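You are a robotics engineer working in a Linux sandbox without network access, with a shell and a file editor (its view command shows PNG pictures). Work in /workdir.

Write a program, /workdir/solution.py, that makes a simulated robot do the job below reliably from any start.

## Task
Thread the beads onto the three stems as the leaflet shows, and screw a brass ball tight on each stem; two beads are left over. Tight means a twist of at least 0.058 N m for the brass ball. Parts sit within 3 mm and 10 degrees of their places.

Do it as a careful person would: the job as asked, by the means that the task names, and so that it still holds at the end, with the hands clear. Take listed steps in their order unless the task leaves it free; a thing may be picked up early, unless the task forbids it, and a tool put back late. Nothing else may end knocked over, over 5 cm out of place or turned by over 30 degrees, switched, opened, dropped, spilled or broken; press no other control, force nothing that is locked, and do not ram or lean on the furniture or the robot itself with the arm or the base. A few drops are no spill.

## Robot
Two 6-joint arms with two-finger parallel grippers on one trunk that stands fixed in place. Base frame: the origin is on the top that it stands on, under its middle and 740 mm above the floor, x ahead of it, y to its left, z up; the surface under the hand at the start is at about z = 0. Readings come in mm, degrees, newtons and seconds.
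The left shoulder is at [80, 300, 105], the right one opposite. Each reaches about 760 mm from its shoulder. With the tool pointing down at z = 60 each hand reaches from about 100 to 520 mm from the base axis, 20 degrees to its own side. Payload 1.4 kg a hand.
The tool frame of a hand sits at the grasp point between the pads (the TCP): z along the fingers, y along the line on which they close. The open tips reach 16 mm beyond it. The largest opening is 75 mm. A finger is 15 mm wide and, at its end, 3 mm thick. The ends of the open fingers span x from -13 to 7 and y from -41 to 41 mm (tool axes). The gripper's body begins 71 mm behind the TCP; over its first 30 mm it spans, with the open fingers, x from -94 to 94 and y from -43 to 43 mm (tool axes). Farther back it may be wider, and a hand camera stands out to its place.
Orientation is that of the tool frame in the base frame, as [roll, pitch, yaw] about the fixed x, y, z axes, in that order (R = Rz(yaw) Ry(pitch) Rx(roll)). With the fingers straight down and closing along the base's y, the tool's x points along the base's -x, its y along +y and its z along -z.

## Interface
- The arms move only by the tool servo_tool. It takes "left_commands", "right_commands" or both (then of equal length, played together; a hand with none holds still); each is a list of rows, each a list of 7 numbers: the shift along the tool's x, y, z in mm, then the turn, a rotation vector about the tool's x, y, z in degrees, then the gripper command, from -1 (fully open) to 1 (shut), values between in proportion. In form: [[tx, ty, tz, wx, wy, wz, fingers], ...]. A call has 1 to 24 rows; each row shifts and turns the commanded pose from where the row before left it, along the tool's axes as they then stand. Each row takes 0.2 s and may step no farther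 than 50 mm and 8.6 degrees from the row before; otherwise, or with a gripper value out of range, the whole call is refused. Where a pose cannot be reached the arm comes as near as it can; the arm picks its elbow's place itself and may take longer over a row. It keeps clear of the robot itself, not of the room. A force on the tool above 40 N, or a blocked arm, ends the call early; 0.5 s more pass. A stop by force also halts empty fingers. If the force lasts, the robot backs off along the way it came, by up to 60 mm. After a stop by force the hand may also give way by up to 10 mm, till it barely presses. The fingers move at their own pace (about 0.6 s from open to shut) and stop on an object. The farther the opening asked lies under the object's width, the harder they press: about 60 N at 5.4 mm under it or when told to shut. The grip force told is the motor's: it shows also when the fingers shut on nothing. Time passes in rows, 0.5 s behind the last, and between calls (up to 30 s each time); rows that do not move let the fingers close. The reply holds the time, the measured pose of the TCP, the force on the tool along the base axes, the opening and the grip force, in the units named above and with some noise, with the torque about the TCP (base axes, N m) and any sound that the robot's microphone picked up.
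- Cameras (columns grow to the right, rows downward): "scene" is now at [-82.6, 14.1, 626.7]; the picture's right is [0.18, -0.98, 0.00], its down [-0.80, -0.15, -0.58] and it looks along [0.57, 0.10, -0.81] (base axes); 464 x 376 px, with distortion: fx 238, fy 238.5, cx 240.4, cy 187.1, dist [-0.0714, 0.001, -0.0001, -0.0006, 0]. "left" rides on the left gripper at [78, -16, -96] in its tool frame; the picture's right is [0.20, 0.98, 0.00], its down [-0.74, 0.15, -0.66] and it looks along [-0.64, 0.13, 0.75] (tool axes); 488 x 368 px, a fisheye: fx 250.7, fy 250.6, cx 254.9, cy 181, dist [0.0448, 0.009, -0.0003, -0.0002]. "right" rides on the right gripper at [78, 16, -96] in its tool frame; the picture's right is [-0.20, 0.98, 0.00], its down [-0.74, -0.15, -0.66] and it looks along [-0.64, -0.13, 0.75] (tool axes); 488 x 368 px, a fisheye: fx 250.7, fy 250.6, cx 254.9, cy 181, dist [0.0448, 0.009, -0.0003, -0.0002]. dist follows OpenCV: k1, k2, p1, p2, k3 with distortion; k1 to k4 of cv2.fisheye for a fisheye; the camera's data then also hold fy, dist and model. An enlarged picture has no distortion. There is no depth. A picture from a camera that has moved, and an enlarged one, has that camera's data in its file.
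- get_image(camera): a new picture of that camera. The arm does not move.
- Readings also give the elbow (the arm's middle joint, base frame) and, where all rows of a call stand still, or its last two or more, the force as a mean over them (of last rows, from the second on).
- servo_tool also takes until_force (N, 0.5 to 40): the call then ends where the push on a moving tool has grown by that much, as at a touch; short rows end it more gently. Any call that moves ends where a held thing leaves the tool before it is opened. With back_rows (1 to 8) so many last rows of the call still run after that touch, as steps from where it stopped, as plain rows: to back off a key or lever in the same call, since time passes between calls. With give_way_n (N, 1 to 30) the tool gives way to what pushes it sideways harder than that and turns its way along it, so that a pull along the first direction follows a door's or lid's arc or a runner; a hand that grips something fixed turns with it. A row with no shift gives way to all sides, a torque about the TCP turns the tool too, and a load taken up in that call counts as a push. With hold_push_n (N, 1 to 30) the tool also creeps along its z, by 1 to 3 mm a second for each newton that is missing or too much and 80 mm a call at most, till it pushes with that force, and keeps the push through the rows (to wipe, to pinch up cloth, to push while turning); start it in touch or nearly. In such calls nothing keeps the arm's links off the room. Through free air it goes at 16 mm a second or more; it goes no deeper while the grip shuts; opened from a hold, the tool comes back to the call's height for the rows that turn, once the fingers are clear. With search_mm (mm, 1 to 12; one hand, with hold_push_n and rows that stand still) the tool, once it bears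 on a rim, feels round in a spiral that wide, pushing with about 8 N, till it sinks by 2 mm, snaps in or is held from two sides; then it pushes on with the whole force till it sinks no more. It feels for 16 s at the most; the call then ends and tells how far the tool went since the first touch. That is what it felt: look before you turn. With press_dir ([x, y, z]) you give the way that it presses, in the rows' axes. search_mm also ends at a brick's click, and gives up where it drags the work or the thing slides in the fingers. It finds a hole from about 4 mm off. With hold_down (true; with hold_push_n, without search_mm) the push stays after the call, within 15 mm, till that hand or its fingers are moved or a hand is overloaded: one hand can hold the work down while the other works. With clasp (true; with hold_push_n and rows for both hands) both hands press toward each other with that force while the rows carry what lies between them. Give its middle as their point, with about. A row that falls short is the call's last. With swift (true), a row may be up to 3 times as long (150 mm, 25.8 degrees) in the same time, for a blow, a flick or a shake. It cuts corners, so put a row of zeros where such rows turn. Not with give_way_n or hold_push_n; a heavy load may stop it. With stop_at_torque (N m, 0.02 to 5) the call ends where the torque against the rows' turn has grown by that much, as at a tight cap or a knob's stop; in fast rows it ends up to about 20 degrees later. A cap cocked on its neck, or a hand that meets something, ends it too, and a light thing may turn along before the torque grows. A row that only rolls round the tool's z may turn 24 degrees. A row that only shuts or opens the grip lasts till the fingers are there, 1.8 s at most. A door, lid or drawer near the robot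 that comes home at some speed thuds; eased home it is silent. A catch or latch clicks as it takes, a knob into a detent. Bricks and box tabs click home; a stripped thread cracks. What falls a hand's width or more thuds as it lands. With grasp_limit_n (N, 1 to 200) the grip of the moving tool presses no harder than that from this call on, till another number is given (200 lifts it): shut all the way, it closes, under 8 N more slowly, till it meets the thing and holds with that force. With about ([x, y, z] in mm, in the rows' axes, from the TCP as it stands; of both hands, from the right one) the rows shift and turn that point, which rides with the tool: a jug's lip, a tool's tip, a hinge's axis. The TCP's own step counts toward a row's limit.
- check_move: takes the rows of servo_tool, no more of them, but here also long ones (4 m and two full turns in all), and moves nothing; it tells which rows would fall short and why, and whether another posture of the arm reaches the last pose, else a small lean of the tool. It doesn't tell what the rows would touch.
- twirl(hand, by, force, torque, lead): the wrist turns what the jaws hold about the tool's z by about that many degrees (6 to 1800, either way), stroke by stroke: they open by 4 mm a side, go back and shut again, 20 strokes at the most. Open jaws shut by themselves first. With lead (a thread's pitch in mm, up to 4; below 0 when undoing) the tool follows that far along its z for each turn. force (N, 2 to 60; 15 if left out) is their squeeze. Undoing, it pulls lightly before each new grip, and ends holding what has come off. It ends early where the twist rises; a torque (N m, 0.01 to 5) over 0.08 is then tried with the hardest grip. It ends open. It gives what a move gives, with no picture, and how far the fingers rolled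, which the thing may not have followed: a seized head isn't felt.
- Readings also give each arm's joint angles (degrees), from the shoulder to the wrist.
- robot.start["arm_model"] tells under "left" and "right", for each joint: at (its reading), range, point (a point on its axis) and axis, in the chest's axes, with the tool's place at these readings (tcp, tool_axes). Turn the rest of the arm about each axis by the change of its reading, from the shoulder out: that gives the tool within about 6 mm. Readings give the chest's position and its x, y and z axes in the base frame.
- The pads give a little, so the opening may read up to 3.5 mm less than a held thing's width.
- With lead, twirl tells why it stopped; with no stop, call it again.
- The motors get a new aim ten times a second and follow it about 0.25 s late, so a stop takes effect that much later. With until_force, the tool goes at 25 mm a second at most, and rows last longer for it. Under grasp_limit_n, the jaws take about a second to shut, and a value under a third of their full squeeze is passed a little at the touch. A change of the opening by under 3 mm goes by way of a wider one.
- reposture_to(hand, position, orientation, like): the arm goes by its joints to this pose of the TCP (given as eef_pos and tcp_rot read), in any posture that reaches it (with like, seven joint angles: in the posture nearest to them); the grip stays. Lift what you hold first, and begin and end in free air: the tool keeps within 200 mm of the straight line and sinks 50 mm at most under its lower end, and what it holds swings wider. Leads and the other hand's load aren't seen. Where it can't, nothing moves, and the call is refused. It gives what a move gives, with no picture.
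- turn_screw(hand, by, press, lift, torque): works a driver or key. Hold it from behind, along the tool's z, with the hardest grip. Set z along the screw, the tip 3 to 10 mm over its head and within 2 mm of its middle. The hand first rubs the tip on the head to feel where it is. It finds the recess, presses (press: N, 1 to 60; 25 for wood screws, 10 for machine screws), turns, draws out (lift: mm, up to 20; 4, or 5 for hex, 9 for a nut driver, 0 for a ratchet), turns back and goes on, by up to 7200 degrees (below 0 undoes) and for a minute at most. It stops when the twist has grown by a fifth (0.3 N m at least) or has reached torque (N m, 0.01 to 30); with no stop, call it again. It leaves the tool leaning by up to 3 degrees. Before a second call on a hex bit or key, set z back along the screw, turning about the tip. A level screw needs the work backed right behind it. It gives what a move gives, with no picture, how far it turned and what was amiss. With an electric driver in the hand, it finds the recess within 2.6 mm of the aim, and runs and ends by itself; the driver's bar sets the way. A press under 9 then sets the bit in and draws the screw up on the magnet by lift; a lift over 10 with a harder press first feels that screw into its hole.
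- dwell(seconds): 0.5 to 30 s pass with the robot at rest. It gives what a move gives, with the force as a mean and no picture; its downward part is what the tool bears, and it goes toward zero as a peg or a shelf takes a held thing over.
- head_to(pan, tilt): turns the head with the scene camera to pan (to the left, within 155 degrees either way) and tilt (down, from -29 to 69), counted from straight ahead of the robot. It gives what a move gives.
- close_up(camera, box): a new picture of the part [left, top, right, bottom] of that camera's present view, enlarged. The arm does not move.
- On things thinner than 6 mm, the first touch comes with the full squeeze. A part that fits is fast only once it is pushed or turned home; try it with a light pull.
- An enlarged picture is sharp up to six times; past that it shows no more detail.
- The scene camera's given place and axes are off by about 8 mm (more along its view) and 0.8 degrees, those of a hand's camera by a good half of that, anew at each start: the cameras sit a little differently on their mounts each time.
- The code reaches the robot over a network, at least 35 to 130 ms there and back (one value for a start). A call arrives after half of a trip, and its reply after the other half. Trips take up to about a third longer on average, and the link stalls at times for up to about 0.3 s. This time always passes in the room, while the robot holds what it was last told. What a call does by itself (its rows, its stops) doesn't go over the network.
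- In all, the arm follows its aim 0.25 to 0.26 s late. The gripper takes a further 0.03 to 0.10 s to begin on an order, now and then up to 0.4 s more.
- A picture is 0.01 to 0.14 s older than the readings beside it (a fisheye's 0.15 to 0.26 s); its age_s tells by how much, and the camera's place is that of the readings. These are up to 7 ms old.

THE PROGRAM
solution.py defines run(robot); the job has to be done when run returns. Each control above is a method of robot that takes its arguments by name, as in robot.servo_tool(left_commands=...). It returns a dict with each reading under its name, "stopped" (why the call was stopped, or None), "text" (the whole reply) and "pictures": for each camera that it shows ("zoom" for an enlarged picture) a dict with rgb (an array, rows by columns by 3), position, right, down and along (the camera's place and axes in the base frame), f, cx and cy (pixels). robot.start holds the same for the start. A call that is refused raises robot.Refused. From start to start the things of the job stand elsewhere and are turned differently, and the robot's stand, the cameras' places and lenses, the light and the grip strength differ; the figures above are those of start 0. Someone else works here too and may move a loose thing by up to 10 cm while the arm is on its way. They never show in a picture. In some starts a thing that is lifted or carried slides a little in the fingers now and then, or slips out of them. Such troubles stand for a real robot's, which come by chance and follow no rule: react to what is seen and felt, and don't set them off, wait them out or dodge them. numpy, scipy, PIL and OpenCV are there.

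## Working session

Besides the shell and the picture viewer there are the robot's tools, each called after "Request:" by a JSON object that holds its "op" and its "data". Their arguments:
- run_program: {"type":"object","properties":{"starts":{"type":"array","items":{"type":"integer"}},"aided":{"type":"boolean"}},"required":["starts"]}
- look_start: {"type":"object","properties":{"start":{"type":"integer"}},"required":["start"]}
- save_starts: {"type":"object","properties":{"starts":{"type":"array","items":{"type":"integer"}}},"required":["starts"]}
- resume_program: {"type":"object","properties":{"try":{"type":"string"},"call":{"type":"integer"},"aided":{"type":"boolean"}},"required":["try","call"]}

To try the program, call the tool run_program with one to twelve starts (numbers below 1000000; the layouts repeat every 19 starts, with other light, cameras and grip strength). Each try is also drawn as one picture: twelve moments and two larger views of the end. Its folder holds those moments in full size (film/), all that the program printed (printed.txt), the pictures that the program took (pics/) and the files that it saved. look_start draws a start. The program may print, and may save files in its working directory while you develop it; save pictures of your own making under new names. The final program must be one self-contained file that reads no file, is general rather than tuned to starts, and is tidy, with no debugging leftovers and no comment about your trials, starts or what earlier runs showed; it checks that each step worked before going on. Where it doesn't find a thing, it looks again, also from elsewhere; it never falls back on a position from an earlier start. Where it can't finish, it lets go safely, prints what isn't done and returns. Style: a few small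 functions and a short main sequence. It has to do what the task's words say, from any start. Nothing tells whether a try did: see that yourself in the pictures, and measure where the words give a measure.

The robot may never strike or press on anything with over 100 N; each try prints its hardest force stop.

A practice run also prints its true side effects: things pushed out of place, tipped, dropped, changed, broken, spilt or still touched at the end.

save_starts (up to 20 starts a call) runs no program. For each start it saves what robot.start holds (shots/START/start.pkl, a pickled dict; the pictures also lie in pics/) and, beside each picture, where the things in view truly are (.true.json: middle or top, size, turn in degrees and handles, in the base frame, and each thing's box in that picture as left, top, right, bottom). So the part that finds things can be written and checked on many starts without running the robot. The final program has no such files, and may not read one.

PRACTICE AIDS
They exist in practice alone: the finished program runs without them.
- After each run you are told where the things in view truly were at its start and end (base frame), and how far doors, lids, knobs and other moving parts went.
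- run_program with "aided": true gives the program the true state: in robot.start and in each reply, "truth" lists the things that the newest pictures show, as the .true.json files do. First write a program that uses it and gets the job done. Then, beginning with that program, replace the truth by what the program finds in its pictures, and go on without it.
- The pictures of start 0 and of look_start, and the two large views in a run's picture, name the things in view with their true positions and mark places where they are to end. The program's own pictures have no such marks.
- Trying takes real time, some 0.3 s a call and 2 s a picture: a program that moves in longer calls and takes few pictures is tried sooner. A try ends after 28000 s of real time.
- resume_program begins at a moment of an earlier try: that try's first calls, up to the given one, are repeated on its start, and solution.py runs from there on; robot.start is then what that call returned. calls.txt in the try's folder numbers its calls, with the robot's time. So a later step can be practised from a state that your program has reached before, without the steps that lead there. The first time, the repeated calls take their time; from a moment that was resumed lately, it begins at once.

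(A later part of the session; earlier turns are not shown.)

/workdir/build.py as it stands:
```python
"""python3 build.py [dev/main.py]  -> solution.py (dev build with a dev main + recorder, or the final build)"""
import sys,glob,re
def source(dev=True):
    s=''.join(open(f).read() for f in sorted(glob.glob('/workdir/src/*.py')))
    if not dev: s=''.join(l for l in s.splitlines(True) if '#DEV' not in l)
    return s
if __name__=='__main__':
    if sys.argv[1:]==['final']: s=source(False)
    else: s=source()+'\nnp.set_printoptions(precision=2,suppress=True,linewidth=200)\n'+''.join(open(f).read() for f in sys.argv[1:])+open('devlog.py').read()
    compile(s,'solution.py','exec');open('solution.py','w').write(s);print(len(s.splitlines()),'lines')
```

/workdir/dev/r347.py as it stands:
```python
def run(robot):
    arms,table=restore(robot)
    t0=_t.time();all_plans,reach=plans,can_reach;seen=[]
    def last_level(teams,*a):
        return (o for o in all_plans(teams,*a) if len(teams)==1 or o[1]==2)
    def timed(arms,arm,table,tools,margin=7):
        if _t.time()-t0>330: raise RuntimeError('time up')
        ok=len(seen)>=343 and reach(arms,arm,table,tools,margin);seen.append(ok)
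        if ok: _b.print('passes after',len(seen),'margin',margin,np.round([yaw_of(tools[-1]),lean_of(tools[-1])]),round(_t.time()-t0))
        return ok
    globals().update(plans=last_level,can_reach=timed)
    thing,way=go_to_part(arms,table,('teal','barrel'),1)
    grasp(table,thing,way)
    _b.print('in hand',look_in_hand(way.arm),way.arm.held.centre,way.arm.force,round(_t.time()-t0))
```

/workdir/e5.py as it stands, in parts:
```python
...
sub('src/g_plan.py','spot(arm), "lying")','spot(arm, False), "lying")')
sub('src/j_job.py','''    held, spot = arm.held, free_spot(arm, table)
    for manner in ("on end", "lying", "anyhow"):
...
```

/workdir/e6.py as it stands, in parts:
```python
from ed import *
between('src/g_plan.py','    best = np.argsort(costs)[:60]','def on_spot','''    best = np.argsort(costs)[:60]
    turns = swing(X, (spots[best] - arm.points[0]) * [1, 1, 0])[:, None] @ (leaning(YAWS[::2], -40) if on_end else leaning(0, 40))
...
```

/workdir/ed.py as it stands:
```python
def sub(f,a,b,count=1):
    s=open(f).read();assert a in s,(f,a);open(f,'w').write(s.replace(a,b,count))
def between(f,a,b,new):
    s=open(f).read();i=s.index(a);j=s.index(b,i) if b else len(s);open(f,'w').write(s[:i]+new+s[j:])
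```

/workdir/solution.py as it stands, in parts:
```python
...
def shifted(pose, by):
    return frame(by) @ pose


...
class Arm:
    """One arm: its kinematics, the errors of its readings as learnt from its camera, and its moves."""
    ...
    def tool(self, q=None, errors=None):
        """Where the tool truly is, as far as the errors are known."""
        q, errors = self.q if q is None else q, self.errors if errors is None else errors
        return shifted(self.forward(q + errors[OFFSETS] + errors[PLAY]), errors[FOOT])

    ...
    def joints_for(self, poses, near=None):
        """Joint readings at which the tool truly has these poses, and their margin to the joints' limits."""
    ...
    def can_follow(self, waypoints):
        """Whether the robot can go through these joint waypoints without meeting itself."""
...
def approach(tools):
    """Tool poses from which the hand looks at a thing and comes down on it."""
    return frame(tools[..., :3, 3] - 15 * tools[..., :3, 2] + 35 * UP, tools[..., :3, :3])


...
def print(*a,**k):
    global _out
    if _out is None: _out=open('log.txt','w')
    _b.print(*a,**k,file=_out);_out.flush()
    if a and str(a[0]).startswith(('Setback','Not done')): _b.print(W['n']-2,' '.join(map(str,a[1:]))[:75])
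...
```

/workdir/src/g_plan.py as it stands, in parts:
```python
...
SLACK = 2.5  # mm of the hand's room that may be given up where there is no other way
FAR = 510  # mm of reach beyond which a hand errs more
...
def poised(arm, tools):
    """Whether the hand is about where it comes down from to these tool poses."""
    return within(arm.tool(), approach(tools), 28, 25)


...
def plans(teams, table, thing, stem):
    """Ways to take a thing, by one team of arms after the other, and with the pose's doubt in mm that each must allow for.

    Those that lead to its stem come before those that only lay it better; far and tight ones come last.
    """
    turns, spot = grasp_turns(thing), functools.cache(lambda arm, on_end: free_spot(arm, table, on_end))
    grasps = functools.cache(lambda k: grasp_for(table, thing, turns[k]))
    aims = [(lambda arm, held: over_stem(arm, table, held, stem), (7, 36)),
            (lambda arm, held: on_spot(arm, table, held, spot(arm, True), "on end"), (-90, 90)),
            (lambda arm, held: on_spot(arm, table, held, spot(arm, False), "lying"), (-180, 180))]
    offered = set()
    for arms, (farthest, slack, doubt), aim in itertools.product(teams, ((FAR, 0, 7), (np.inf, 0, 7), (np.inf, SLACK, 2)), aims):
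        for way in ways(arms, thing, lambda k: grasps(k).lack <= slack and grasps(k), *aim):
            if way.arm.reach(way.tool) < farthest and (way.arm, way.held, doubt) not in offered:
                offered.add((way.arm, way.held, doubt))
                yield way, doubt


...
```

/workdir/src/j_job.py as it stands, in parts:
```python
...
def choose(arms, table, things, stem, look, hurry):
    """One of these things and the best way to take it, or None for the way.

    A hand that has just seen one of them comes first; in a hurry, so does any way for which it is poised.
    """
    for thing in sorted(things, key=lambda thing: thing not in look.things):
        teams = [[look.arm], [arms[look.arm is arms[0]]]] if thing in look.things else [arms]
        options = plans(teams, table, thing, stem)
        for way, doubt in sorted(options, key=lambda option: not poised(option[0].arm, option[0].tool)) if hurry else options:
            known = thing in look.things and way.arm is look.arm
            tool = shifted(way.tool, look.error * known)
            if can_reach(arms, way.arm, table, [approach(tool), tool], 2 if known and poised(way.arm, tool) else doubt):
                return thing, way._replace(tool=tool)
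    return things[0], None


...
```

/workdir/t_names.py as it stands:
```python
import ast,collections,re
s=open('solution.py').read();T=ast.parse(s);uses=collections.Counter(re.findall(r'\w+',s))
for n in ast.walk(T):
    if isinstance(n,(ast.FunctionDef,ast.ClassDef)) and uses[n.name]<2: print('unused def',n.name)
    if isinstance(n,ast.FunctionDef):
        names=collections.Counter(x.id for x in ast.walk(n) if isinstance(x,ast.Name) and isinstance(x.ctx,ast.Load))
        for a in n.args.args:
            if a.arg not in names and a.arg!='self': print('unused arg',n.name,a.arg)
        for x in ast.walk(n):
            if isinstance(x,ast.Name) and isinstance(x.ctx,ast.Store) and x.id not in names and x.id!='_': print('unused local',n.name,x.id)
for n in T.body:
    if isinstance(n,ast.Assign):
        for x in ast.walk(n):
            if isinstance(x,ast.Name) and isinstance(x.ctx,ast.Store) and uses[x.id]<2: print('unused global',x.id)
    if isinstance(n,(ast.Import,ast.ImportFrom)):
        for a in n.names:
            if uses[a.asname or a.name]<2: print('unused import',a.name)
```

```bash
cd /workdir && python3 - <<'E'
from ed import *
sub('src/g_plan.py','''    offered = set()
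    for arms, (farthest, slack, doubt), aim in itertools.product(teams, ((FAR, 0, 7), (np.inf, 0, 7), (np.inf, SLACK, 2)), aims):
''','''    tiers, offered = [(FAR, 0, 7), (np.inf, 0, 7), (np.inf, SLACK, 2), (np.inf, SLACK, 0)], set()
    for arms, (farthest, slack, doubt), aim in itertools.product(teams, tiers, aims):
''')
sub('src/j_job.py','2 if known and poised(way.arm, tool) else doubt)','min(doubt, 2) if known and poised(way.arm, tool) else doubt)')
sub('dev/r347.py','or o[1]==2','or o[1]==0')
sub('dev/r347.py','>330','>150')
E
export OMP_NUM_THREADS=1 OPENBLAS_NUM_THREADS=1; python3 build.py dev/state.py dev/_resume.py dev/r347.py; grep -v check_move runs/043_start347/log.txt | cut -c1-220 | head -8
```

```text
1780 lines
  plan [ 122.35 -217.39   12.45] 0 right 17.6 [ -0. -25.] [0. 0. 9.] 21.9 [0. 0. 0.] lack 0.4
   fit 1 look 1 [-5.17 -1.54  0.33] 1 [('teal barrel', 80), ('teal round', 16), ('teal double-cone', 11), ('teal disc', 4)]
   TRUE look ('teal', 'barrel') depth 0.2 across [4.91 1.69 0.39] tilt 0 1
Traceback (most recent call last):
  File "solution.py", line 1778, in run
    try: _run(REC)
         ~~~~^^^^^
  File "solution.py", line 1748, in run
```

Request:
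{"op": "resume_program", "data": {"try": "041_start347", "call": 570, "aided": true}}

```text
start 347: the program ran to its end; ended at 470 s after 259 calls; force stops 0; side effects: none; picture: runs/044_start347/film.png
truly, at the start (base frame, mm): orange disc bead middle [180.0, 201.0, 18.0], turned 87.0 degrees; teal round bead middle [183.0, -147.0, 21.0], turned -6.0 degrees; yellow barrel bead middle [329.0, -287.0, 25.0], turned 38.0 degrees; white round bead middle [311.0, -235.0, 21.0], turned -90.0 degrees; red double-cone bead middle [235.0, 134.0, 22.0], turned 92.0 degrees; blue barrel bead middle [258.0, -180.0, 25.0], turned -90.0 degrees; white cube bead middle [236.0, 266.0, 8.0], turned 153.0 degrees; red round bead middle [119.0, 230.0, 9.0], turned 118.0 degrees; teal barrel bead middle [111.0, -234.0, 13.0], turned -61.0 degrees; yellow double-cone bead middle [313.0, 224.0, 22.0], turned 118.0 degrees; teal disc bead middle [261.0, -308.0, 18.0], turned -78.0 degrees; blue cube bead middle [266.0, 173.0, 20.0], turned 27.0 degrees; yellow round bead middle [271.0, -216.0, 21.0], turned 92.0 degrees; white disc bead middle [311.0, -180.0, 18.0], turned -90.0 degrees; orange round bead middle [293.0, 296.0, 9.0], turned 162.0 degrees; brass ball middle [418.0, 6.0, 25.0], turned 18.0 degrees
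truly, at the end (base frame, mm): orange disc bead middle [180.0, 201.0, 18.0], turned 87.0 degrees; teal round bead middle [183.0, -147.0, 21.0], turned -6.0 degrees; yellow barrel bead middle [329.0, -287.0, 25.0], turned 38.0 degrees; white round bead middle [311.0, -235.0, 21.0], turned -90.0 degrees; red double-cone bead middle [235.0, 134.0, 22.0], turned 92.0 degrees; blue barrel bead middle [258.0, -180.0, 25.0], turned -90.0 degrees; white cube bead middle [236.0, 266.0, 8.0], turned 153.0 degrees; red round bead middle [265.0, -45.0, 45.0], turned 143.0 degrees; teal barrel bead middle [111.0, -234.0, 13.0], turned -61.0 degrees; yellow double-cone bead middle [313.0, 224.0, 22.0], turned 118.0 degrees; teal disc bead middle [261.0, -308.0, 18.0], turned -78.0 degrees; blue cube bead middle [266.0, 173.0, 20.0], turned 27.0 degrees; yellow round bead middle [271.0, -216.0, 21.0], turned 92.0 degrees; white disc bead middle [311.0, -180.0, 18.0], turned -90.0 degrees; orange round bead middle [293.0, 296.0, 9.0], turned 162.0 degrees; brass ball middle [418.0, 6.0, 25.0], turned 18.0 degrees
passes after 375 margin 2 [ -0. -25.] 43
(kind), stem, look, hurry=turn_number > 2)
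                 ~~~~~~^^^^^^^^^^^^^^^^^^^^^^^^^^^^^^^^^^^^^^^^^^^^^^^^^^^^^^^^^^^^^^^^^^^
  File "solution.py", line 1428, in choose
    if can_reach(arms, way.arm, table, [approach(tool), tool], min(doubt, 2) if known and poised(way.arm, tool) else doubt):
       ~~~~~~~~~^^^^^^^^^^^^^^^^^^^^^^^^^^^^^^^^^^^^^^^^^^^^^^^^^^^^^^^^^^^^^^^^^^^^^^^^^^^^^^^^^^^^^^^^^^^^^^^^^^^^^^^^^^^
  File "solution.py", line 1743, in timed
    if _t.time()-t0>150: raise RuntimeError('time up')
                         ^^^^^^^^^^^^^^^^^^^^^^^^^^^^^
RuntimeError: time up

real s 160 07:01:58
```

```bash
cd /workdir && python3 - <<'E'
from ed import *
sub('src/g_plan.py','''    tiers, offered = [(FAR, 0, 7), (np.inf, 0, 7), (np.inf, SLACK, 2), (np.inf, SLACK, 0)], set()
    for arms, (farthest, slack, doubt), aim in itertools.product(teams, tiers, aims):
''','''    offered = set()
    for arms, (farthest, slack, doubt), aim in itertools.product(teams, ((FAR, 0, 7), (np.inf, 0, 7), (np.inf, SLACK, 2)), aims):
''')
sub('src/j_job.py','min(doubt, 2) if known and poised(way.arm, tool) else doubt)','2 if known and poised(way.arm, tool) else doubt)')
E
export OMP_NUM_THREADS=1 OPENBLAS_NUM_THREADS=1; python3 build.py final; python3 t_names.py; awk 'length>140{print FILENAME": "FNR": "length}' solution.py; grep -n -E "DEV|truth|open\(|pickle|imwrite" solution.py; cp solution.py final_v2.py; diff final_v1.py final_v2.py
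```

```text
1648 lines
unused arg tighten again
unused arg stand_clear again
unused def run
337,338c337,338
<     def shuns(self, tool):
<         return any(within(tool, other, 15, 13) for other in self.shunned)
---
>     def shuns(self, tools):
>         return np.any([within(tools, other, 15, 13) for other in self.shunned], axis=0)
904c904
<     """A cost that grows as any of these tool poses brings a joint near its limit."""
---
>     """A cost that grows as any of these tool poses brings a joint near its limit, or the first the camera near the arm's foot."""
908c908,910
<     return np.where(margin > 3, 12 / np.maximum(margin, 3) + (arm.reach(poses[0]) / 350) ** 3, np.inf)
---
>     camera = (poses[0] @ arm.mount())[..., :3, 3]
>     cramped = np.maximum(np.minimum(160 - norm(camera[..., :2] - arm.points[0, :2], axis=-1), 85 - camera[..., 2]), 0)
>     return np.where(margin > 3, 12 / np.maximum(margin, 3) + (arm.reach(poses[0]) / 350) ** 3 + cramped / 4, np.inf)
977c979
<     return tools, costs + 3 * endwise ** 4 + 3 * (shape == "cube") * (YAWS % 90 != 0)
---
>     return tools, costs + 3 * endwise ** 4 + 3 * (shape == "cube") * (YAWS % 90 != 0) + 10 * arm.shuns(tools)
1012,1013c1014,1018
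< def free_spot(arm, table):
<     """A level place with nothing around it where the arm can lean its hand either way, and the other take over if need be."""
---
> def free_spot(arm, table, on_end):
>     """A level place with nothing around it and with room for the hand to stand a part on end, or else to take it up from lying.
> 
>     A part on end should be within the other arm's reach if this one hardly reaches the stems.
>     """
1017a1023
>     tried = (cdist(spots, np.reshape(arm.shunned, (-1, 4, 4))[:, :3, 3]) < 50).any(1)
1020,1022c1026,1033
<     stems_far = cdist(shoulders[:1], apply(table.base, STEM_TIPS)[:, :2]).max() > 478
<     costs = np.abs(own - 265) + 3 * stems_far * np.maximum(other - 490, 0) + 0.1 * norm(spots - table.base[:3, 3], axis=1) + 20 * crowding
<     return spots[np.argmin(costs + 1e4 * ~free)]
---
>     hand_over = on_end and cdist(shoulders[:1], apply(table.base, STEM_TIPS)[:, :2]).max() > 460
>     costs = np.abs(own - 265) if on_end else np.interp(own, (0, 290, 600), (1200, 0, 200))
>     costs += 3 * hand_over * np.maximum(other - 490, 0) + 20 * crowding + 200 * tried + 1e4 * ~free
>     best = np.argsort(costs)[:60]
>     turns = swing(X, (spots[best] - arm.points[0]) * [1, 1, 0])[:, None] @ (leaning(YAWS[::2], -40) if on_end else leaning(0, 40))
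>     tools = frame(spots[best, None] + 13 * UP - turns @ PAD_MIDDLE, turns)
>     lacks = reach_cost(arm, tools) - np.minimum(room_for(table, tools, 30) - 1, 0)
>     return spots[best[np.argmin(costs[best] + 40 * lacks.min(1))]]
1076c1087
<     turns, spot = grasp_turns(thing), functools.cache(lambda arm: free_spot(arm, table))
---
>     turns, spot = grasp_turns(thing), functools.cache(lambda arm, on_end: free_spot(arm, table, on_end))
1079,1080c1090,1091
<             (lambda arm, held: on_spot(arm, table, held, spot(arm), "on end"), (-90, 90)),
<             (lambda arm, held: on_spot(arm, table, held, spot(arm), "lying"), (-180, 180))]
---
>             (lambda arm, held: on_spot(arm, table, held, spot(arm, True), "on end"), (-90, 90)),
>             (lambda arm, held: on_spot(arm, table, held, spot(arm, False), "lying"), (-180, 180))]
1204,1205c1215,1220
<     """Whether the arm, once the other has made way, can go through these tool poses and margin mm nearer to itself."""
<     if any(arm.shuns(tool) for tool in tools):
---
>     """Whether the arm, once the other has made way, can go through these tool poses and margin mm nearer to itself.
> 
>     The robot keeps clear of itself only by its readings, so a wide margin covers the joints' true angles too.
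>     """
>     tools = np.array(tools)
>     if arm.shuns(tools).any():
1208,1209c1223,1225
<     tools = np.array(tools)
<     first, *others = arm.joints_for(np.vstack([tools, shifted(tools, -margin * (arm.outward(tools) + 0.4 * UP))[::-1]]))[0]
---
>     first, *others = arm.joints_for(tools)[0]
>     nearer = arm.joints_for(shifted(tools, -margin * (arm.outward(tools) + 0.4 * UP)))[0]
>     truly = np.clip(nearer + arm.errors[OFFSETS], *(arm.limits + [3, -3]).T) if margin > 2 else []
1211c1227
<     return bool(way) and arm.can_follow(way + others)
---
>     return bool(way) and arm.can_follow([*way, *others, *nearer[::-1], *truly])
1407c1423
< def come_down(arm, tool, point, tolerance):
---
> def come_down(arm, tool, point):
1410,1411c1426,1427
<     nudge(arm, point, apply(tool, point) + 5 * UP, np.array([tolerance, tolerance, 4]))
<     nudge(arm, point, apply(tool, point), np.array([tolerance, tolerance, 1]))
---
>     nudge(arm, point, apply(tool, point) + 5 * UP, np.array([1.6, 1.6, 4]))
>     nudge(arm, point, apply(tool, point), np.array([1.6, 1.6, 1]))
1420,1421c1436,1440
<         straight(arm, approach(way.tool), 20)
<     come_down(arm, way.tool, way.held.centre, 1.6)
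---
>         if arm.can_follow([arm.joints_for(approach(way.tool))[0]]):
>             straight(arm, approach(way.tool), 20)
>         else:
>             travel(arm, table, approach(way.tool))
>     come_down(arm, way.tool, way.held.centre)
1438c1457
<     held, spot = arm.held, free_spot(arm, table)
---
>     held = arm.held
1440c1459
<         tools, costs = on_spot(arm, table, held, spot, manner)
---
>         tools, costs = on_spot(arm, table, held, free_spot(arm, table, manner == "on end"), manner)
1445c1464,1465
<                     come_down(arm, tool, held.centre, 5)
---
>                     straight(arm, shifted(tool, 5 * UP))
>                     lower(arm, held.centre, apply(tool, held.centre)[2])
1461a1482
>     way.arm.shunned.append(way.tool)
1477,1480c1498,1502
<     travel(arm, table, shifted(tool, (max(STEM_TIPS[:, 2]) + 20 - tip[2]) * UP))
<     sight_base(arm, table)
<     straight(arm, shifted(tool, GAP * UP))
<     sight_base(arm, table)
---
>     with trying(arm, tool):
>         travel(arm, table, shifted(tool, (max(STEM_TIPS[:, 2]) + 20 - tip[2]) * UP))
>         sight_base(arm, table)
>         straight(arm, shifted(tool, GAP * UP))
>         sight_base(arm, table)
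1549c1571,1572
<     tool = tools[np.argmin(5 * np.abs(tools[:, :3, 1] @ table.base[:3, 0]) + reach_cost(arm, shifted(tools, 50 * UP)))]
---
>     endwise = np.abs(tools[:, :3, 1] @ table.base[:3, 0])
>     tool = tools[np.argmin(5 * endwise + reach_cost(arm, shifted(tools, 50 * UP)) + 10 * arm.shuns(tools))]
1552,1560c1575,1584
<     travel(arm, table, shifted(tool, 50 * UP))
<     sight_base(arm, table)
<     straight(arm, shifted(tool, 22 * UP))
<     sight_base(arm, table)
<     straight(arm, tool)
<     turn_until_tight(arm, table, stem, end)
<     swivel(arm, table, stem, yaw_of(tool))
<     straight(arm, shifted(tool, 30 * UP))
<     sight_base(arm, table)
---
>     with trying(arm, tool):
>         travel(arm, table, shifted(tool, 50 * UP))
>         sight_base(arm, table)
>         straight(arm, shifted(tool, 22 * UP))
>         sight_base(arm, table)
>         straight(arm, tool)
>         turn_until_tight(arm, table, stem, end)
>         swivel(arm, table, stem, yaw_of(tool))
>         straight(arm, shifted(tool, 30 * UP))
>         sight_base(arm, table)
```

```bash
cd /workdir && export OMP_NUM_THREADS=1 OPENBLAS_NUM_THREADS=1 && python3 - <<'E'
import pickle,glob,numpy as np,solution as S
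class R:
    start=pickle.load(open(sorted(glob.glob('shots/*/start.pkl'))[0],'rb'))
    def check_move(self,**k):
        rows=list(k.values())[0];assert 1<=len(rows)<=24 and all(len(r)==7 and np.isfinite(r).all() for r in rows),len(rows);return {'text':'every row'}
a=S.Arm(R(),'right');rng=np.random.default_rng(0)
print(all(a.can_follow([a.joints_for(S.approach(S.shifted(a.tool(),rng.normal(size=3)*8)))[0]]) for _ in range(200)))
E
cmp solution.py final_v2.py
```

```text
True
```

Request:
{"op": "run_program", "data": {"starts": [361,362,363,364,365,366,367,368,369,370,371,372]}}

```text
start 361: the program ran to its end; ended at 1893 s after 946 calls; force stops 0; side effects: none; picture: runs/045_start361/film.png
truly, at the start (base frame, mm): orange disc bead middle [255.0, 145.0, 18.0], turned -90.0 degrees; teal round bead middle [179.0, -167.0, 9.0], turned 103.0 degrees; yellow barrel bead middle [449.0, -285.0, 25.0], turned 148.0 degrees; white round bead middle [398.0, -245.0, 21.0], turned -123.0 degrees; red double-cone bead middle [294.0, 108.0, 22.0], turned -169.0 degrees; blue barrel bead middle [308.0, -180.0, 25.0], turned -90.0 degrees; white cube bead middle [312.0, 286.0, 8.0], turned 131.0 degrees; red round bead middle [231.0, 204.0, 21.0], turned -177.0 degrees; teal barrel bead middle [225.0, -233.0, 25.0], turned 24.0 degrees; yellow double-cone bead middle [394.0, 156.0, 22.0], turned 9.0 degrees; teal disc bead middle [343.0, -275.0, 18.0], turned -115.0 degrees; blue cube bead middle [335.0, 176.0, 20.0], turned -101.0 degrees; yellow round bead middle [278.0, -237.0, 21.0], turned 23.0 degrees; white disc bead middle [361.0, -180.0, 18.0], turned -90.0 degrees; orange round bead middle [363.0, 241.0, 21.0], turned -86.0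 degrees; brass ball middle [188.0, -47.0, 13.0], turned 0.0 degrees
truly, at the end (base frame, mm): orange disc bead middle [314.0, 11.0, 41.0], turned -116.0 degrees; white round bead middle [314.0, 10.0, 98.0], turned -124.0 degrees; red double-cone bead middle [313.0, 10.0, 116.0], turned 138.0 degrees; white cube bead middle [313.0, -45.0, 69.0], turned 59.0 degrees; red round bead middle [314.0, -46.0, 86.0], turned 161.0 degrees; teal barrel bead middle [314.0, -45.0, 107.0], turned 71.0 degrees; yellow double-cone bead middle [314.0, -46.0, 129.0], turned -21.0 degrees; blue cube bead middle [313.0, -102.0, 55.0], turned -89.0 degrees; white disc bead middle [313.0, -101.0, 86.0], turned -113.0 degrees; orange round bead middle [313.0, -101.0, 100.0], turned -166.0 degrees; brass ball middle [314.0, 11.0, 139.0], turned -18.0 degrees; brass ball middle [313.0, -101.0, 122.0], turned -157.0 degrees; brass ball middle [314.0, -45.0, 151.0], turned -121.0 degrees; red barrel bead middle [255.0, -290.0, 25.0], turned -90.0 degrees

start 362: the program ran to its end; ended at 2235 s after 1042 calls; force stops 0; side effects: none; picture: runs/045_start362/film.png
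truly, at the start (base frame, mm): orange disc bead middle [255.0, 245.0, 18.0], turned -90.0 degrees; teal round bead middle [206.0, 8.0, 9.0], turned 123.0 degrees; yellow barrel bead middle [368.0, -184.0, 25.0], turned -73.0 degrees; white round bead middle [361.0, -135.0, 21.0], turned -90.0 degrees; red double-cone bead middle [308.0, 190.0, 22.0], turned -90.0 degrees; blue barrel bead middle [308.0, -80.0, 25.0], turned -90.0 degrees; white cube bead middle [314.0, 367.0, 8.0], turned -169.0 degrees; red round bead middle [243.0, 384.0, 9.0], turned 101.0 degrees; teal barrel bead middle [233.0, -130.0, 25.0], turned -11.0 degrees; yellow double-cone bead middle [389.0, 217.0, 22.0], turned 89.0 degrees; teal disc bead middle [308.0, -190.0, 18.0], turned -90.0 degrees; blue cube bead middle [286.0, 283.0, 20.0], turned -142.0 degrees; yellow round bead middle [308.0, -135.0, 21.0], turned -90.0 degrees; white disc bead middle [361.0, -80.0, 18.0], turned -90.0 degrees; orange round bead middle [388.0, 378.0, 9.0], turned 18.0 degrees; brass ball middle [254.0, 8.0, 25.0], turned -6.0 degrees
truly, at the end (base frame, mm): orange disc bead middle [314.0, 110.0, 41.0], turned -157.0 degrees; yellow barrel bead middle [314.0, 110.0, 77.0], turned -84.0 degrees; white round bead middle [314.0, 109.0, 98.0], turned -131.0 degrees; red double-cone bead middle [314.0, 110.0, 116.0], turned -101.0 degrees; white cube bead middle [314.0, 55.0, 69.0], turned 179.0 degrees; red round bead middle [313.0, 54.0, 86.0], turned 125.0 degrees; teal barrel bead middle [313.0, 54.0, 107.0], turned 18.0 degrees; yellow double-cone bead middle [313.0, 54.0, 129.0], turned 48.0 degrees; blue cube bead middle [314.0, -2.0, 55.0], turned 171.0 degrees; white disc bead middle [314.0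, -2.0, 86.0], turned -105.0 degrees; orange round bead middle [313.0, -1.0, 100.0], turned -35.0 degrees; brass ball middle [314.0, 110.0, 139.0], turned -9.0 degrees; brass ball middle [314.0, -2.0, 122.0], turned -156.0 degrees; brass ball middle [314.0, 54.0, 151.0], turned -118.0 degrees; red barrel bead middle [255.0, -190.0, 25.0], turned -90.0 degrees; teal double-cone bead middle [255.0, 190.0, 22.0], turned -90.0 degrees

start 363: the program ran to its end; ended at 1935 s after 950 calls; force stops 0; side effects: none; picture: runs/045_start363/film.png
truly, at the start (base frame, mm): orange disc bead middle [108.0, 131.0, 6.0], turned -117.0 degrees; teal round bead middle [260.0, -151.0, 21.0], turned 11.0 degrees; yellow barrel bead middle [468.0, -220.0, 25.0], turned 4.0 degrees; white round bead middle [430.0, -171.0, 21.0], turned 89.0 degrees; red double-cone bead middle [308.0, 140.0, 22.0], turned -90.0 degrees; blue barrel bead middle [308.0, -130.0, 25.0], turned -90.0 degrees; white cube bead middle [295.0, 318.0, 8.0], turned 126.0 degrees; red round bead middle [234.0, 335.0, 9.0], turned 114.0 degrees; teal barrel bead middle [255.0, -185.0, 25.0], turned -90.0 degrees; yellow double-cone bead middle [361.0, 195.0, 22.0], turned -90.0 degrees; teal disc bead middle [321.0, -244.0, 18.0], turned 101.0 degrees; blue cube bead middle [281.0, 222.0, 20.0], turned 146.0 degrees; yellow round bead middle [308.0, -185.0, 21.0], turned -90.0 degrees; white disc bead middle [403.0, -80.0, 18.0], turned -171.0 degrees; orange round bead middle [340.0, 253.0, 21.0], turned 36.0 degrees; brass ball middle [381.0, 80.0, 25.0], turned -104.0 degrees
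truly, at the end (base frame, mm): red double-cone bead middle [314.0, 60.0, 116.0], turned -110.0 degrees; white cube bead middle [314.0, 5.0, 69.0], turned 179.0 degrees; red round bead middle [314.0, 4.0, 86.0], turned 114.0 degrees; teal barrel bead middle [314.0, 5.0, 107.0], turned -48.0 degrees; yellow double-cone bead middle [314.0, 4.0, 129.0], turned -122.0 degrees; blue cube bead middle [314.0, -52.0, 55.0], turned 179.0 degrees; white disc bead middle [314.0, -51.0, 86.0], turned 146.0 degrees; orange round bead middle [314.0, -52.0, 100.0], turned -4.0 degrees; brass ball middle [314.0, -52.0, 122.0], turned -16.0 degrees; brass ball middle [314.0, 60.0, 139.0], turned -169.0 degrees; brass ball middle [314.0, 4.0, 151.0], turned -67.0 degrees; red barrel bead middle [255.0, -240.0, 25.0], turned -90.0 degrees; teal double-cone bead middle [255.0, 140.0, 22.0], turned -90.0 degrees

start 364: the program ran to its end; ended at 2119 s after 1151 calls; force stops 0; side effects: none; picture: runs/045_start364/film.png
truly, at the start (base frame, mm): orange disc bead middle [212.0, 166.0, 11.0], turned 13.0 degrees; teal round bead middle [234.0, 18.0, 21.0], turned -49.0 degrees; yellow barrel bead middle [412.0, -173.0, 25.0], turned 54.0 degrees; white round bead middle [356.0, -119.0, 21.0], turned 6.0 degrees; red double-cone bead middle [315.0, 199.0, 22.0], turned -139.0 degrees; blue barrel bead middle [308.0, -80.0, 25.0], turned -90.0 degrees; white cube bead middle [272.0, 331.0, 20.0], turned 116.0 degrees; red round bead middle [176.0, 309.0, 9.0], turned 123.0 degrees; teal barrel bead middle [209.0, -127.0, 13.0], turned 110.0 degrees; yellow double-cone bead middle [402.0, 278.0, 22.0], turned 0.0 degrees; teal disc bead middle [308.0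, -190.0, 18.0], turned -90.0 degrees; blue cube bead middle [308.0, 245.0, 20.0], turned -90.0 degrees; yellow round bead middle [273.0, -119.0, 21.0], turned 115.0 degrees; white disc bead middle [392.0, -14.0, 18.0], turned -41.0 degrees; orange round bead middle [396.0, 357.0, 9.0], turned 53.0 degrees; brass ball middle [446.0, 156.0, 25.0], turned -120.0 degrees
truly, at the end (base frame, mm): orange disc bead middle [314.0, 111.0, 41.0], turned -149.0 degrees; teal round bead middle [314.0, 111.0, 56.0], turned -39.0 degrees; yellow barrel bead middle [314.0, 111.0, 77.0], turned 84.0 degrees; white round bead middle [315.0, 110.0, 98.0], turned 38.0 degrees; red double-cone bead middle [315.0, 111.0, 116.0], turned -76.0 degrees; white cube bead middle [314.0, 55.0, 69.0], turned -179.0 degrees; red round bead middle [314.0, 55.0, 86.0], turned 47.0 degrees; teal barrel bead middle [314.0, 55.0, 107.0], turned 96.0 degrees; yellow double-cone bead middle [314.0, 55.0, 129.0], turned -2.0 degrees; teal disc bead middle [314.0, -2.0, 41.0], turned -61.0 degrees; blue cube bead middle [315.0, -2.0, 55.0], turned -91.0 degrees; white disc bead middle [314.0, -1.0, 86.0], turned -120.0 degrees; orange round bead middle [314.0, -1.0, 100.0], turned -39.0 degrees; brass ball middle [314.0, 55.0, 151.0], turned -159.0 degrees; brass ball middle [314.0, -1.0, 122.0], turned -10.0 degrees; brass ball middle [314.0, 111.0, 139.0], turned -28.0 degrees

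start 365: the program ran to its end; ended at 1897 s after 937 calls; force stops 0; side effects: none; picture: runs/045_start365/film.png
truly, at the start (base frame, mm): orange disc bead middle [213.0, 222.0, 12.0], turned 107.0 degrees; teal round bead middle [251.0, -12.0, 21.0], turned 95.0 degrees; yellow barrel bead middle [401.0, -234.0, 25.0], turned -18.0 degrees; white round bead middle [361.0, -185.0, 21.0], turned -90.0 degrees; red double-cone bead middle [322.0, 161.0, 22.0], turned -12.0 degrees; blue barrel bead middle [324.0, -114.0, 25.0], turned 92.0 degrees; white cube bead middle [343.0, 317.0, 8.0], turned 108.0 degrees; red round bead middle [245.0, 289.0, 21.0], turned 37.0 degrees; teal barrel bead middle [255.0, -185.0, 25.0], turned -90.0 degrees; yellow double-cone bead middle [430.0, 212.0, 22.0], turned 150.0 degrees; teal disc bead middle [303.0, -224.0, 18.0], turned 12.0 degrees; blue cube bead middle [308.0, 195.0, 20.0], turned -90.0 degrees; yellow round bead middle [292.0, -163.0, 21.0], turned -127.0 degrees; white disc bead middle [457.0, -73.0, 18.0], turned -81.0 degrees; orange round bead middle [418.0, 271.0, 21.0], turned 147.0 degrees; brass ball middle [438.0, 164.0, 25.0], turned 153.0 degrees
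truly, at the end (base frame, mm): red double-cone bead middle [314.0, 61.0, 116.0], turned 35.0 degrees; white cube bead middle [315.0, 4.0, 69.0], turned -165.0 degrees; red round bead middle [315.0, 5.0, 86.0], turned -46.0 degrees; teal barrel bead middle [315.0, 5.0, 107.0], turned -51.0 degrees; yellow double-cone bead middle [314.0, 5.0, 129.0], turned 119.0 degrees; blue cube bead middle [314.0, -51.0, 55.0], turned -91.0 degrees; white disc bead middle [315.0, -52.0, 86.0], turned -92.0 degrees; orange round bead middle [314.0, -51.0, 100.0], turned 117.0 degrees; brass ball middle [315.0, 61.0, 139.0], turned 115.0 degrees; brass ball middle [315.0, 5.0, 151.0], turned 3.0 degrees; brass ball middle [315.0, -51.0, 122.0], turned 32.0 degrees; red barrel bead middle [255.0, -240.0, 25.0], turned -90.0 degrees; teal double-cone bead middle [255.0, 140.0, 22.0], turned -90.0 degrees

start 366: the program ran to its end; ended at 2099 s after 1218 calls; force stops 0; side effects: none; picture: runs/045_start366/film.png
truly, at the start (base frame, mm): orange disc bead middle [180.0, 201.0, 18.0], turned 87.0 degrees; teal round bead middle [183.0, -147.0, 21.0], turned -6.0 degrees; yellow barrel bead middle [329.0, -287.0, 25.0], turned 38.0 degrees; white round bead middle [311.0, -235.0, 21.0], turned -90.0 degrees; red double-cone bead middle [235.0, 134.0, 22.0], turned 92.0 degrees; blue barrel bead middle [258.0, -180.0, 25.0], turned -90.0 degrees; white cube bead middle [236.0, 266.0, 8.0], turned 153.0 degrees; red round bead middle [119.0, 230.0, 9.0], turned 118.0 degrees; teal barrel bead middle [111.0, -234.0, 13.0], turned -61.0 degrees; yellow double-cone bead middle [313.0, 224.0, 22.0], turned 118.0 degrees; teal disc bead middle [261.0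, -308.0, 18.0], turned -78.0 degrees; blue cube bead middle [266.0, 173.0, 20.0], turned 27.0 degrees; yellow round bead middle [271.0, -216.0, 21.0], turned 92.0 degrees; white disc bead middle [311.0, -180.0, 18.0], turned -90.0 degrees; orange round bead middle [293.0, 296.0, 9.0], turned 162.0 degrees; brass ball middle [418.0, 6.0, 25.0], turned 18.0 degrees
truly, at the end (base frame, mm): orange disc bead middle [264.0, 11.0, 41.0], turned 37.0 degrees; teal round bead middle [264.0, 11.0, 56.0], turned 8.0 degrees; yellow barrel bead middle [264.0, 10.0, 77.0], turned 16.0 degrees; white round bead middle [264.0, 10.0, 98.0], turned -61.0 degrees; red double-cone bead middle [263.0, 10.0, 116.0], turned 58.0 degrees; blue barrel bead middle [263.0, -46.0, 48.0], turned -97.0 degrees; white cube bead middle [264.0, -46.0, 69.0], turned -122.0 degrees; red round bead middle [263.0, -45.0, 86.0], turned 159.0 degrees; teal barrel bead middle [263.0, -45.0, 107.0], turned -111.0 degrees; yellow double-cone bead middle [263.0, -45.0, 129.0], turned 43.0 degrees; teal disc bead middle [263.0, -102.0, 41.0], turned -23.0 degrees; blue cube bead middle [263.0, -102.0, 55.0], turned -1.0 degrees; white disc bead middle [263.0, -102.0, 86.0], turned -102.0 degrees; orange round bead middle [263.0, -101.0, 100.0], turned 50.0 degrees; brass ball middle [264.0, 11.0, 139.0], turned -16.0 degrees; brass ball middle [264.0, -45.0, 151.0], turned 27.0 degrees

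start 367: the program ran to its end; ended at 2102 s after 1035 calls; force stops 0; side effects: none; picture: runs/045_start367/film.png
truly, at the start (base frame, mm): orange disc bead middle [109.0, 144.0, 6.0], turned -52.0 degrees; teal round bead middle [254.0, -98.0, 21.0], turned -52.0 degrees; yellow barrel bead middle [392.0, -195.0, 25.0], turned -36.0 degrees; white round bead middle [352.0, -154.0, 21.0], turned -57.0 degrees; red double-cone bead middle [330.0, 193.0, 22.0], turned 28.0 degrees; blue barrel bead middle [308.0, -80.0, 25.0], turned -90.0 degrees; white cube bead middle [317.0, 327.0, 20.0], turned 63.0 degrees; red round bead middle [241.0, 292.0, 21.0], turned -162.0 degrees; teal barrel bead middle [190.0, -165.0, 13.0], turned -167.0 degrees; yellow double-cone bead middle [361.0, 245.0, 22.0], turned -90.0 degrees; teal disc bead middle [293.0, -253.0, 6.0], turned 80.0 degrees; blue cube bead middle [308.0, 245.0, 20.0], turned -90.0 degrees; yellow round bead middle [308.0, -135.0, 21.0], turned -90.0 degrees; white disc bead middle [361.0, -80.0, 18.0], turned -90.0 degrees; orange round bead middle [393.0, 332.0, 21.0], turned 141.0 degrees; brass ball middle [212.0, 81.0, 13.0], turned 93.0 degrees
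truly, at the end (base frame, mm): teal round bead middle [314.0, 110.0, 56.0], turned -15.0 degrees; yellow barrel bead middle [314.0, 110.0, 77.0], turned 55.0 degrees; white round bead middle [314.0, 109.0, 98.0], turned -39.0 degrees; red double-cone bead middle [314.0, 110.0, 116.0], turned 25.0 degrees; white cube bead middle [314.0, 54.0, 69.0], turned 112.0 degrees; red round bead middle [314.0, 55.0, 86.0], turned -165.0 degrees; teal barrel bead middle [314.0, 54.0, 107.0], turned -123.0 degrees; yellow double-cone bead middle [314.0, 54.0, 129.0], turned -131.0 degrees; teal disc bead middle [314.0, -3.0, 41.0], turned 159.0 degrees; blue cube bead middle [314.0, -2.0, 55.0], turned -86.0 degrees; white disc bead middle [314.0, -2.0, 86.0], turned -115.0 degrees; orange round bead middle [314.0, -2.0, 100.0], turned 95.0 degrees; brass ball middle [315.0, 110.0, 139.0], turned 59.0 degrees; brass ball middle [314.0, 54.0, 151.0], turned 89.0 degrees; brass ball middle [314.0, -2.0, 122.0], turned -43.0 degrees; red barrel bead middle [255.0, -190.0, 25.0], turned -90.0 degrees

start 368: the program ran to its end; ended at 1961 s after 991 calls; force stops 0; side effects: none; picture: runs/045_start368/film.png
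truly, at the start (base frame, mm): orange disc bead middle [236.0, 208.0, 18.0], turned -31.0 degrees; teal round bead middle [234.0, -99.0, 21.0], turned 91.0 degrees; yellow barrel bead middle [430.0, -260.0, 25.0], turned -22.0 degrees; white round bead middle [386.0, -216.0, 21.0], turned 75.0 degrees; red double-cone bead middle [308.0, 140.0, 22.0], turned -90.0 degrees; blue barrel bead middle [308.0, -130.0, 25.0], turned -90.0 degrees; white cube bead middle [335.0, 311.0, 8.0], turned -1.0 degrees; red round bead middle [255.0, 250.0, 21.0], turned -90.0 degrees; teal barrel bead middle [232.0, -165.0, 25.0], turned -50.0 degrees; yellow double-cone bead middle [443.0, 193.0, 22.0], turned -96.0 degrees; teal disc bead middle [268.0, -293.0, 11.0], turned -20.0 degrees; blue cube bead middle [308.0, 195.0, 20.0], turned -90.0 degrees; yellow round bead middle [310.0, -173.0, 21.0], turned 8.0 degrees; white disc bead middle [361.0, -130.0, 18.0], turned -90.0 degrees; orange round bead middle [389.0, 228.0, 21.0], turned 158.0 degrees; brass ball middle [198.0, 89.0, 13.0], turned -178.0 degrees
truly, at the end (base frame, mm): orange disc bead middle [315.0, 61.0, 41.0], turned -60.0 degrees; yellow barrel bead middle [316.0, 61.0, 77.0], turned 20.0 degrees; white round bead middle [316.0, 61.0, 98.0], turned 76.0 degrees; red double-cone bead middle [316.0, 61.0, 116.0], turned -109.0 degrees; white cube bead middle [315.0, 5.0, 69.0], turned -90.0 degrees; red round bead middle [315.0, 5.0, 86.0], turned -120.0 degrees; teal barrel bead middle [316.0, 4.0, 107.0], turned -20.0 degrees; yellow double-cone bead middle [316.0, 5.0, 129.0], turned -127.0 degrees; teal disc bead middle [315.0, -52.0, 41.0], turned 62.0 degrees; blue cube bead middle [315.0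, -52.0, 55.0], turned -93.0 degrees; white disc bead middle [315.0, -51.0, 86.0], turned -111.0 degrees; orange round bead middle [315.0, -51.0, 100.0], turned 136.0 degrees; brass ball middle [315.0, -51.0, 122.0], turned 147.0 degrees; brass ball middle [316.0, 5.0, 151.0], turned 134.0 degrees; brass ball middle [316.0, 61.0, 139.0], turned -99.0 degrees; red barrel bead middle [255.0, -240.0, 25.0], turned -90.0 degrees

start 369: the program ran to its end; ended at 1792 s after 886 calls; force stops 0; side effects: none; picture: runs/045_start369/film.png
truly, at the start (base frame, mm): orange disc bead middle [121.0, 60.0, 6.0], turned 10.0 degrees; teal round bead middle [288.0, -179.0, 21.0], turned 99.0 degrees; yellow barrel bead middle [427.0, -282.0, 25.0], turned -29.0 degrees; white round bead middle [426.0, -218.0, 21.0], turned -58.0 degrees; red double-cone bead middle [308.0, 90.0, 22.0], turned -90.0 degrees; blue barrel bead middle [333.0, -175.0, 25.0], turned -111.0 degrees; white cube bead middle [308.0, 200.0, 20.0], turned -90.0 degrees; red round bead middle [279.0, 309.0, 9.0], turned 163.0 degrees; teal barrel bead middle [210.0, -250.0, 13.0], turned -123.0 degrees; yellow double-cone bead middle [361.0, 145.0, 22.0], turned -90.0 degrees; teal disc bead middle [338.0, -285.0, 18.0], turned 83.0 degrees; blue cube bead middle [308.0, 145.0, 20.0], turned -90.0 degrees; yellow round bead middle [308.0, -235.0, 21.0], turned -90.0 degrees; white disc bead middle [412.0, -123.0, 18.0], turned -79.0 degrees; orange round bead middle [385.0, 287.0, 9.0], turned 151.0 degrees; brass ball middle [235.0, -22.0, 25.0], turned 4.0 degrees
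truly, at the end (base frame, mm): orange disc bead middle [314.0, 10.0, 41.0], turned 129.0 degrees; teal round bead middle [314.0, 10.0, 56.0], turned 128.0 degrees; yellow barrel bead middle [314.0, 10.0, 77.0], turned -47.0 degrees; white round bead middle [314.0, 10.0, 98.0], turned -69.0 degrees; red double-cone bead middle [315.0, 10.0, 116.0], turned -98.0 degrees; blue barrel bead middle [314.0, -46.0, 48.0], turned -105.0 degrees; white cube bead middle [314.0, -46.0, 69.0], turned 179.0 degrees; red round bead middle [315.0, -46.0, 86.0], turned 82.0 degrees; teal barrel bead middle [314.0, -46.0, 107.0], turned -85.0 degrees; yellow double-cone bead middle [314.0, -46.0, 129.0], turned -111.0 degrees; teal disc bead middle [313.0, -102.0, 41.0], turned 143.0 degrees; blue cube bead middle [314.0, -101.0, 55.0], turned -95.0 degrees; yellow round bead middle [314.0, -102.0, 72.0], turned -71.0 degrees; white disc bead middle [314.0, -102.0, 86.0], turned -104.0 degrees; orange round bead middle [314.0, -102.0, 100.0], turned 54.0 degrees; brass ball middle [314.0, -46.0, 151.0], turned -44.0 degrees

start 370: the program ran to its end; ended at 1949 s after 971 calls; force stops 0; side effects: none; picture: runs/045_start370/film.png
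truly, at the start (base frame, mm): orange disc bead middle [244.0, 183.0, 18.0], turned 10.0 degrees; teal round bead middle [225.0, -180.0, 21.0], turned -165.0 degrees; yellow barrel bead middle [408.0, -331.0, 25.0], turned -38.0 degrees; white round bead middle [351.0, -250.0, 21.0], turned 0.0 degrees; red double-cone bead middle [332.0, 92.0, 22.0], turned -144.0 degrees; blue barrel bead middle [299.0, -202.0, 25.0], turned 10.0 degrees; white cube bead middle [308.0, 200.0, 20.0], turned -90.0 degrees; red round bead middle [283.0, 236.0, 21.0], turned 166.0 degrees; teal barrel bead middle [255.0, -235.0, 25.0], turned -90.0 degrees; yellow double-cone bead middle [411.0, 139.0, 22.0], turned 57.0 degrees; teal disc bead middle [301.0, -343.0, 11.0], turned 31.0 degrees; blue cube bead middle [308.0, 145.0, 20.0], turned -90.0 degrees; yellow round bead middle [308.0, -235.0, 21.0], turned -90.0 degrees; white disc bead middle [449.0, -173.0, 18.0], turned 114.0 degrees; orange round bead middle [429.0, 221.0, 21.0], turned 52.0 degrees; brass ball middle [242.0, 252.0, 13.0], turned 13.0 degrees
truly, at the end (base frame, mm): orange disc bead middle [314.0, 10.0, 41.0], turned -32.0 degrees; red double-cone bead middle [314.0, 10.0, 116.0], turned -175.0 degrees; white cube bead middle [314.0, -46.0, 69.0], turned -121.0 degrees; red round bead middle [315.0, -47.0, 86.0], turned 163.0 degrees; yellow double-cone bead middle [314.0, -46.0, 129.0], turned 27.0 degrees; blue cube bead middle [313.0, -102.0, 55.0], turned -92.0 degrees; orange round bead middle [314.0, -102.0, 100.0], turned -22.0 degrees; brass ball middle [314.0, 10.0, 139.0], turned 48.0 degrees; brass ball middle [314.0, -102.0, 122.0], turned 65.0 degrees; brass ball middle [314.0, -46.0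, 151.0], turned -145.0 degrees; red barrel bead middle [255.0, -290.0, 25.0], turned -90.0 degrees

start 371: the program ran to its end; ended at 2085 s after 1060 calls; force stops 0; side effects: none; picture: runs/045_start371/film.png
truly, at the start (base frame, mm): orange disc bead middle [179.0, 188.0, 18.0], turned -143.0 degrees; teal round bead middle [123.0, -130.0, 9.0], turned -179.0 degrees; yellow barrel bead middle [359.0, -258.0, 25.0], turned -58.0 degrees; white round bead middle [311.0, -235.0, 21.0], turned -90.0 degrees; red double-cone bead middle [258.0, 90.0, 22.0], turned -90.0 degrees; blue barrel bead middle [268.0, -201.0, 25.0], turned 174.0 degrees; white cube bead middle [241.0, 230.0, 20.0], turned 160.0 degrees; red round bead middle [140.0, 234.0, 9.0], turned -58.0 degrees; teal barrel bead middle [205.0, -235.0, 25.0], turned -90.0 degrees; yellow double-cone bead middle [364.0, 177.0, 22.0], turned -95.0 degrees; teal disc bead middle [258.0, -308.0, 18.0], turned -21.0 degrees; blue cube bead middle [258.0, 145.0, 20.0], turned -90.0 degrees; yellow round bead middle [258.0, -235.0, 21.0], turned -90.0 degrees; white disc bead middle [311.0, -180.0, 18.0], turned -90.0 degrees; orange round bead middle [318.0, 298.0, 9.0], turned 25.0 degrees; brass ball middle [384.0, 264.0, 13.0], turned 131.0 degrees
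truly, at the end (base frame, mm): teal round bead middle [264.0, 10.0, 56.0], turned -171.0 degrees; red double-cone bead middle [264.0, 10.0, 116.0], turned -104.0 degrees; white cube bead middle [264.0, -47.0, 69.0], turned 89.0 degrees; red round bead middle [264.0, -47.0, 86.0], turned -159.0 degrees; yellow double-cone bead middle [263.0, -47.0, 129.0], turned -139.0 degrees; teal disc bead middle [262.0, -102.0, 41.0], turned 33.0 degrees; blue cube bead middle [263.0, -101.0, 55.0], turned -67.0 degrees; white disc bead middle [263.0, -102.0, 86.0], turned -103.0 degrees; orange round bead middle [263.0, -102.0, 100.0], turned -89.0 degrees; brass ball middle [263.0, -102.0, 122.0], turned 137.0 degrees; brass ball middle [264.0, 10.0, 139.0], turned 91.0 degrees; brass ball middle [264.0, -46.0, 151.0], turned 116.0 degrees; red barrel bead middle [205.0, -290.0, 25.0], turned -90.0 degrees
Setback: there is no way to take the red double-cone

start 372: the program ran to its end; ended at 1974 s after 952 calls; force stops 0; side effects: none; picture: runs/045_start372/film.png
truly, at the start (base frame, mm): orange disc bead middle [212.0, 96.0, 11.0], turned -68.0 degrees; teal round bead middle [230.0, -221.0, 21.0], turned -180.0 degrees; yellow barrel bead middle [405.0, -400.0, 8.0], turned -176.0 degrees; white round bead middle [439.0, -316.0, 21.0], turned -38.0 degrees; red double-cone bead middle [308.0, 40.0, 22.0], turned -90.0 degrees; blue barrel bead middle [308.0, -230.0, 25.0], turned -90.0 degrees; white cube bead middle [308.0, 150.0, 20.0], turned -90.0 degrees; red round bead middle [275.0, 192.0, 21.0], turned -49.0 degrees; teal barrel bead middle [255.0, -285.0, 25.0], turned -90.0 degrees; yellow double-cone bead middle [432.0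, 87.0, 22.0], turned -92.0 degrees; teal disc bead middle [282.0, -398.0, 6.0], turned -75.0 degrees; blue cube bead middle [334.0, 103.0, 20.0], turned -94.0 degrees; yellow round bead middle [340.0, -291.0, 21.0], turned 156.0 degrees; white disc bead middle [420.0, -257.0, 18.0], turned 2.0 degrees; orange round bead middle [404.0, 141.0, 21.0], turned 60.0 degrees; brass ball middle [208.0, -97.0, 13.0], turned -152.0 degrees
truly, at the end (base frame, mm): orange disc bead middle [315.0, -39.0, 41.0], turned 105.0 degrees; teal round bead middle [315.0, -39.0, 56.0], turned -142.0 degrees; yellow barrel bead middle [315.0, -39.0, 77.0], turned -53.0 degrees; white round bead middle [315.0, -40.0, 98.0], turned -48.0 degrees; red double-cone bead middle [314.0, -40.0, 116.0], turned -81.0 degrees; blue barrel bead middle [314.0, -95.0, 48.0], turned -83.0 degrees; white cube bead middle [314.0, -96.0, 69.0], turned 180.0 degrees; red round bead middle [314.0, -95.0, 86.0], turned 1.0 degrees; teal barrel bead middle [315.0, -95.0, 107.0], turned -24.0 degrees; yellow double-cone bead middle [314.0, -96.0, 129.0], turned -114.0 degrees; teal disc bead middle [314.0, -151.0, 41.0], turned 16.0 degrees; blue cube bead middle [314.0, -151.0, 55.0], turned -89.0 degrees; yellow round bead middle [314.0, -152.0, 72.0], turned -168.0 degrees; white disc bead middle [314.0, -151.0, 86.0], turned 22.0 degrees; orange round bead middle [314.0, -152.0, 100.0], turned 30.0 degrees; brass ball middle [315.0, -39.0, 139.0], turned -157.0 degrees
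```

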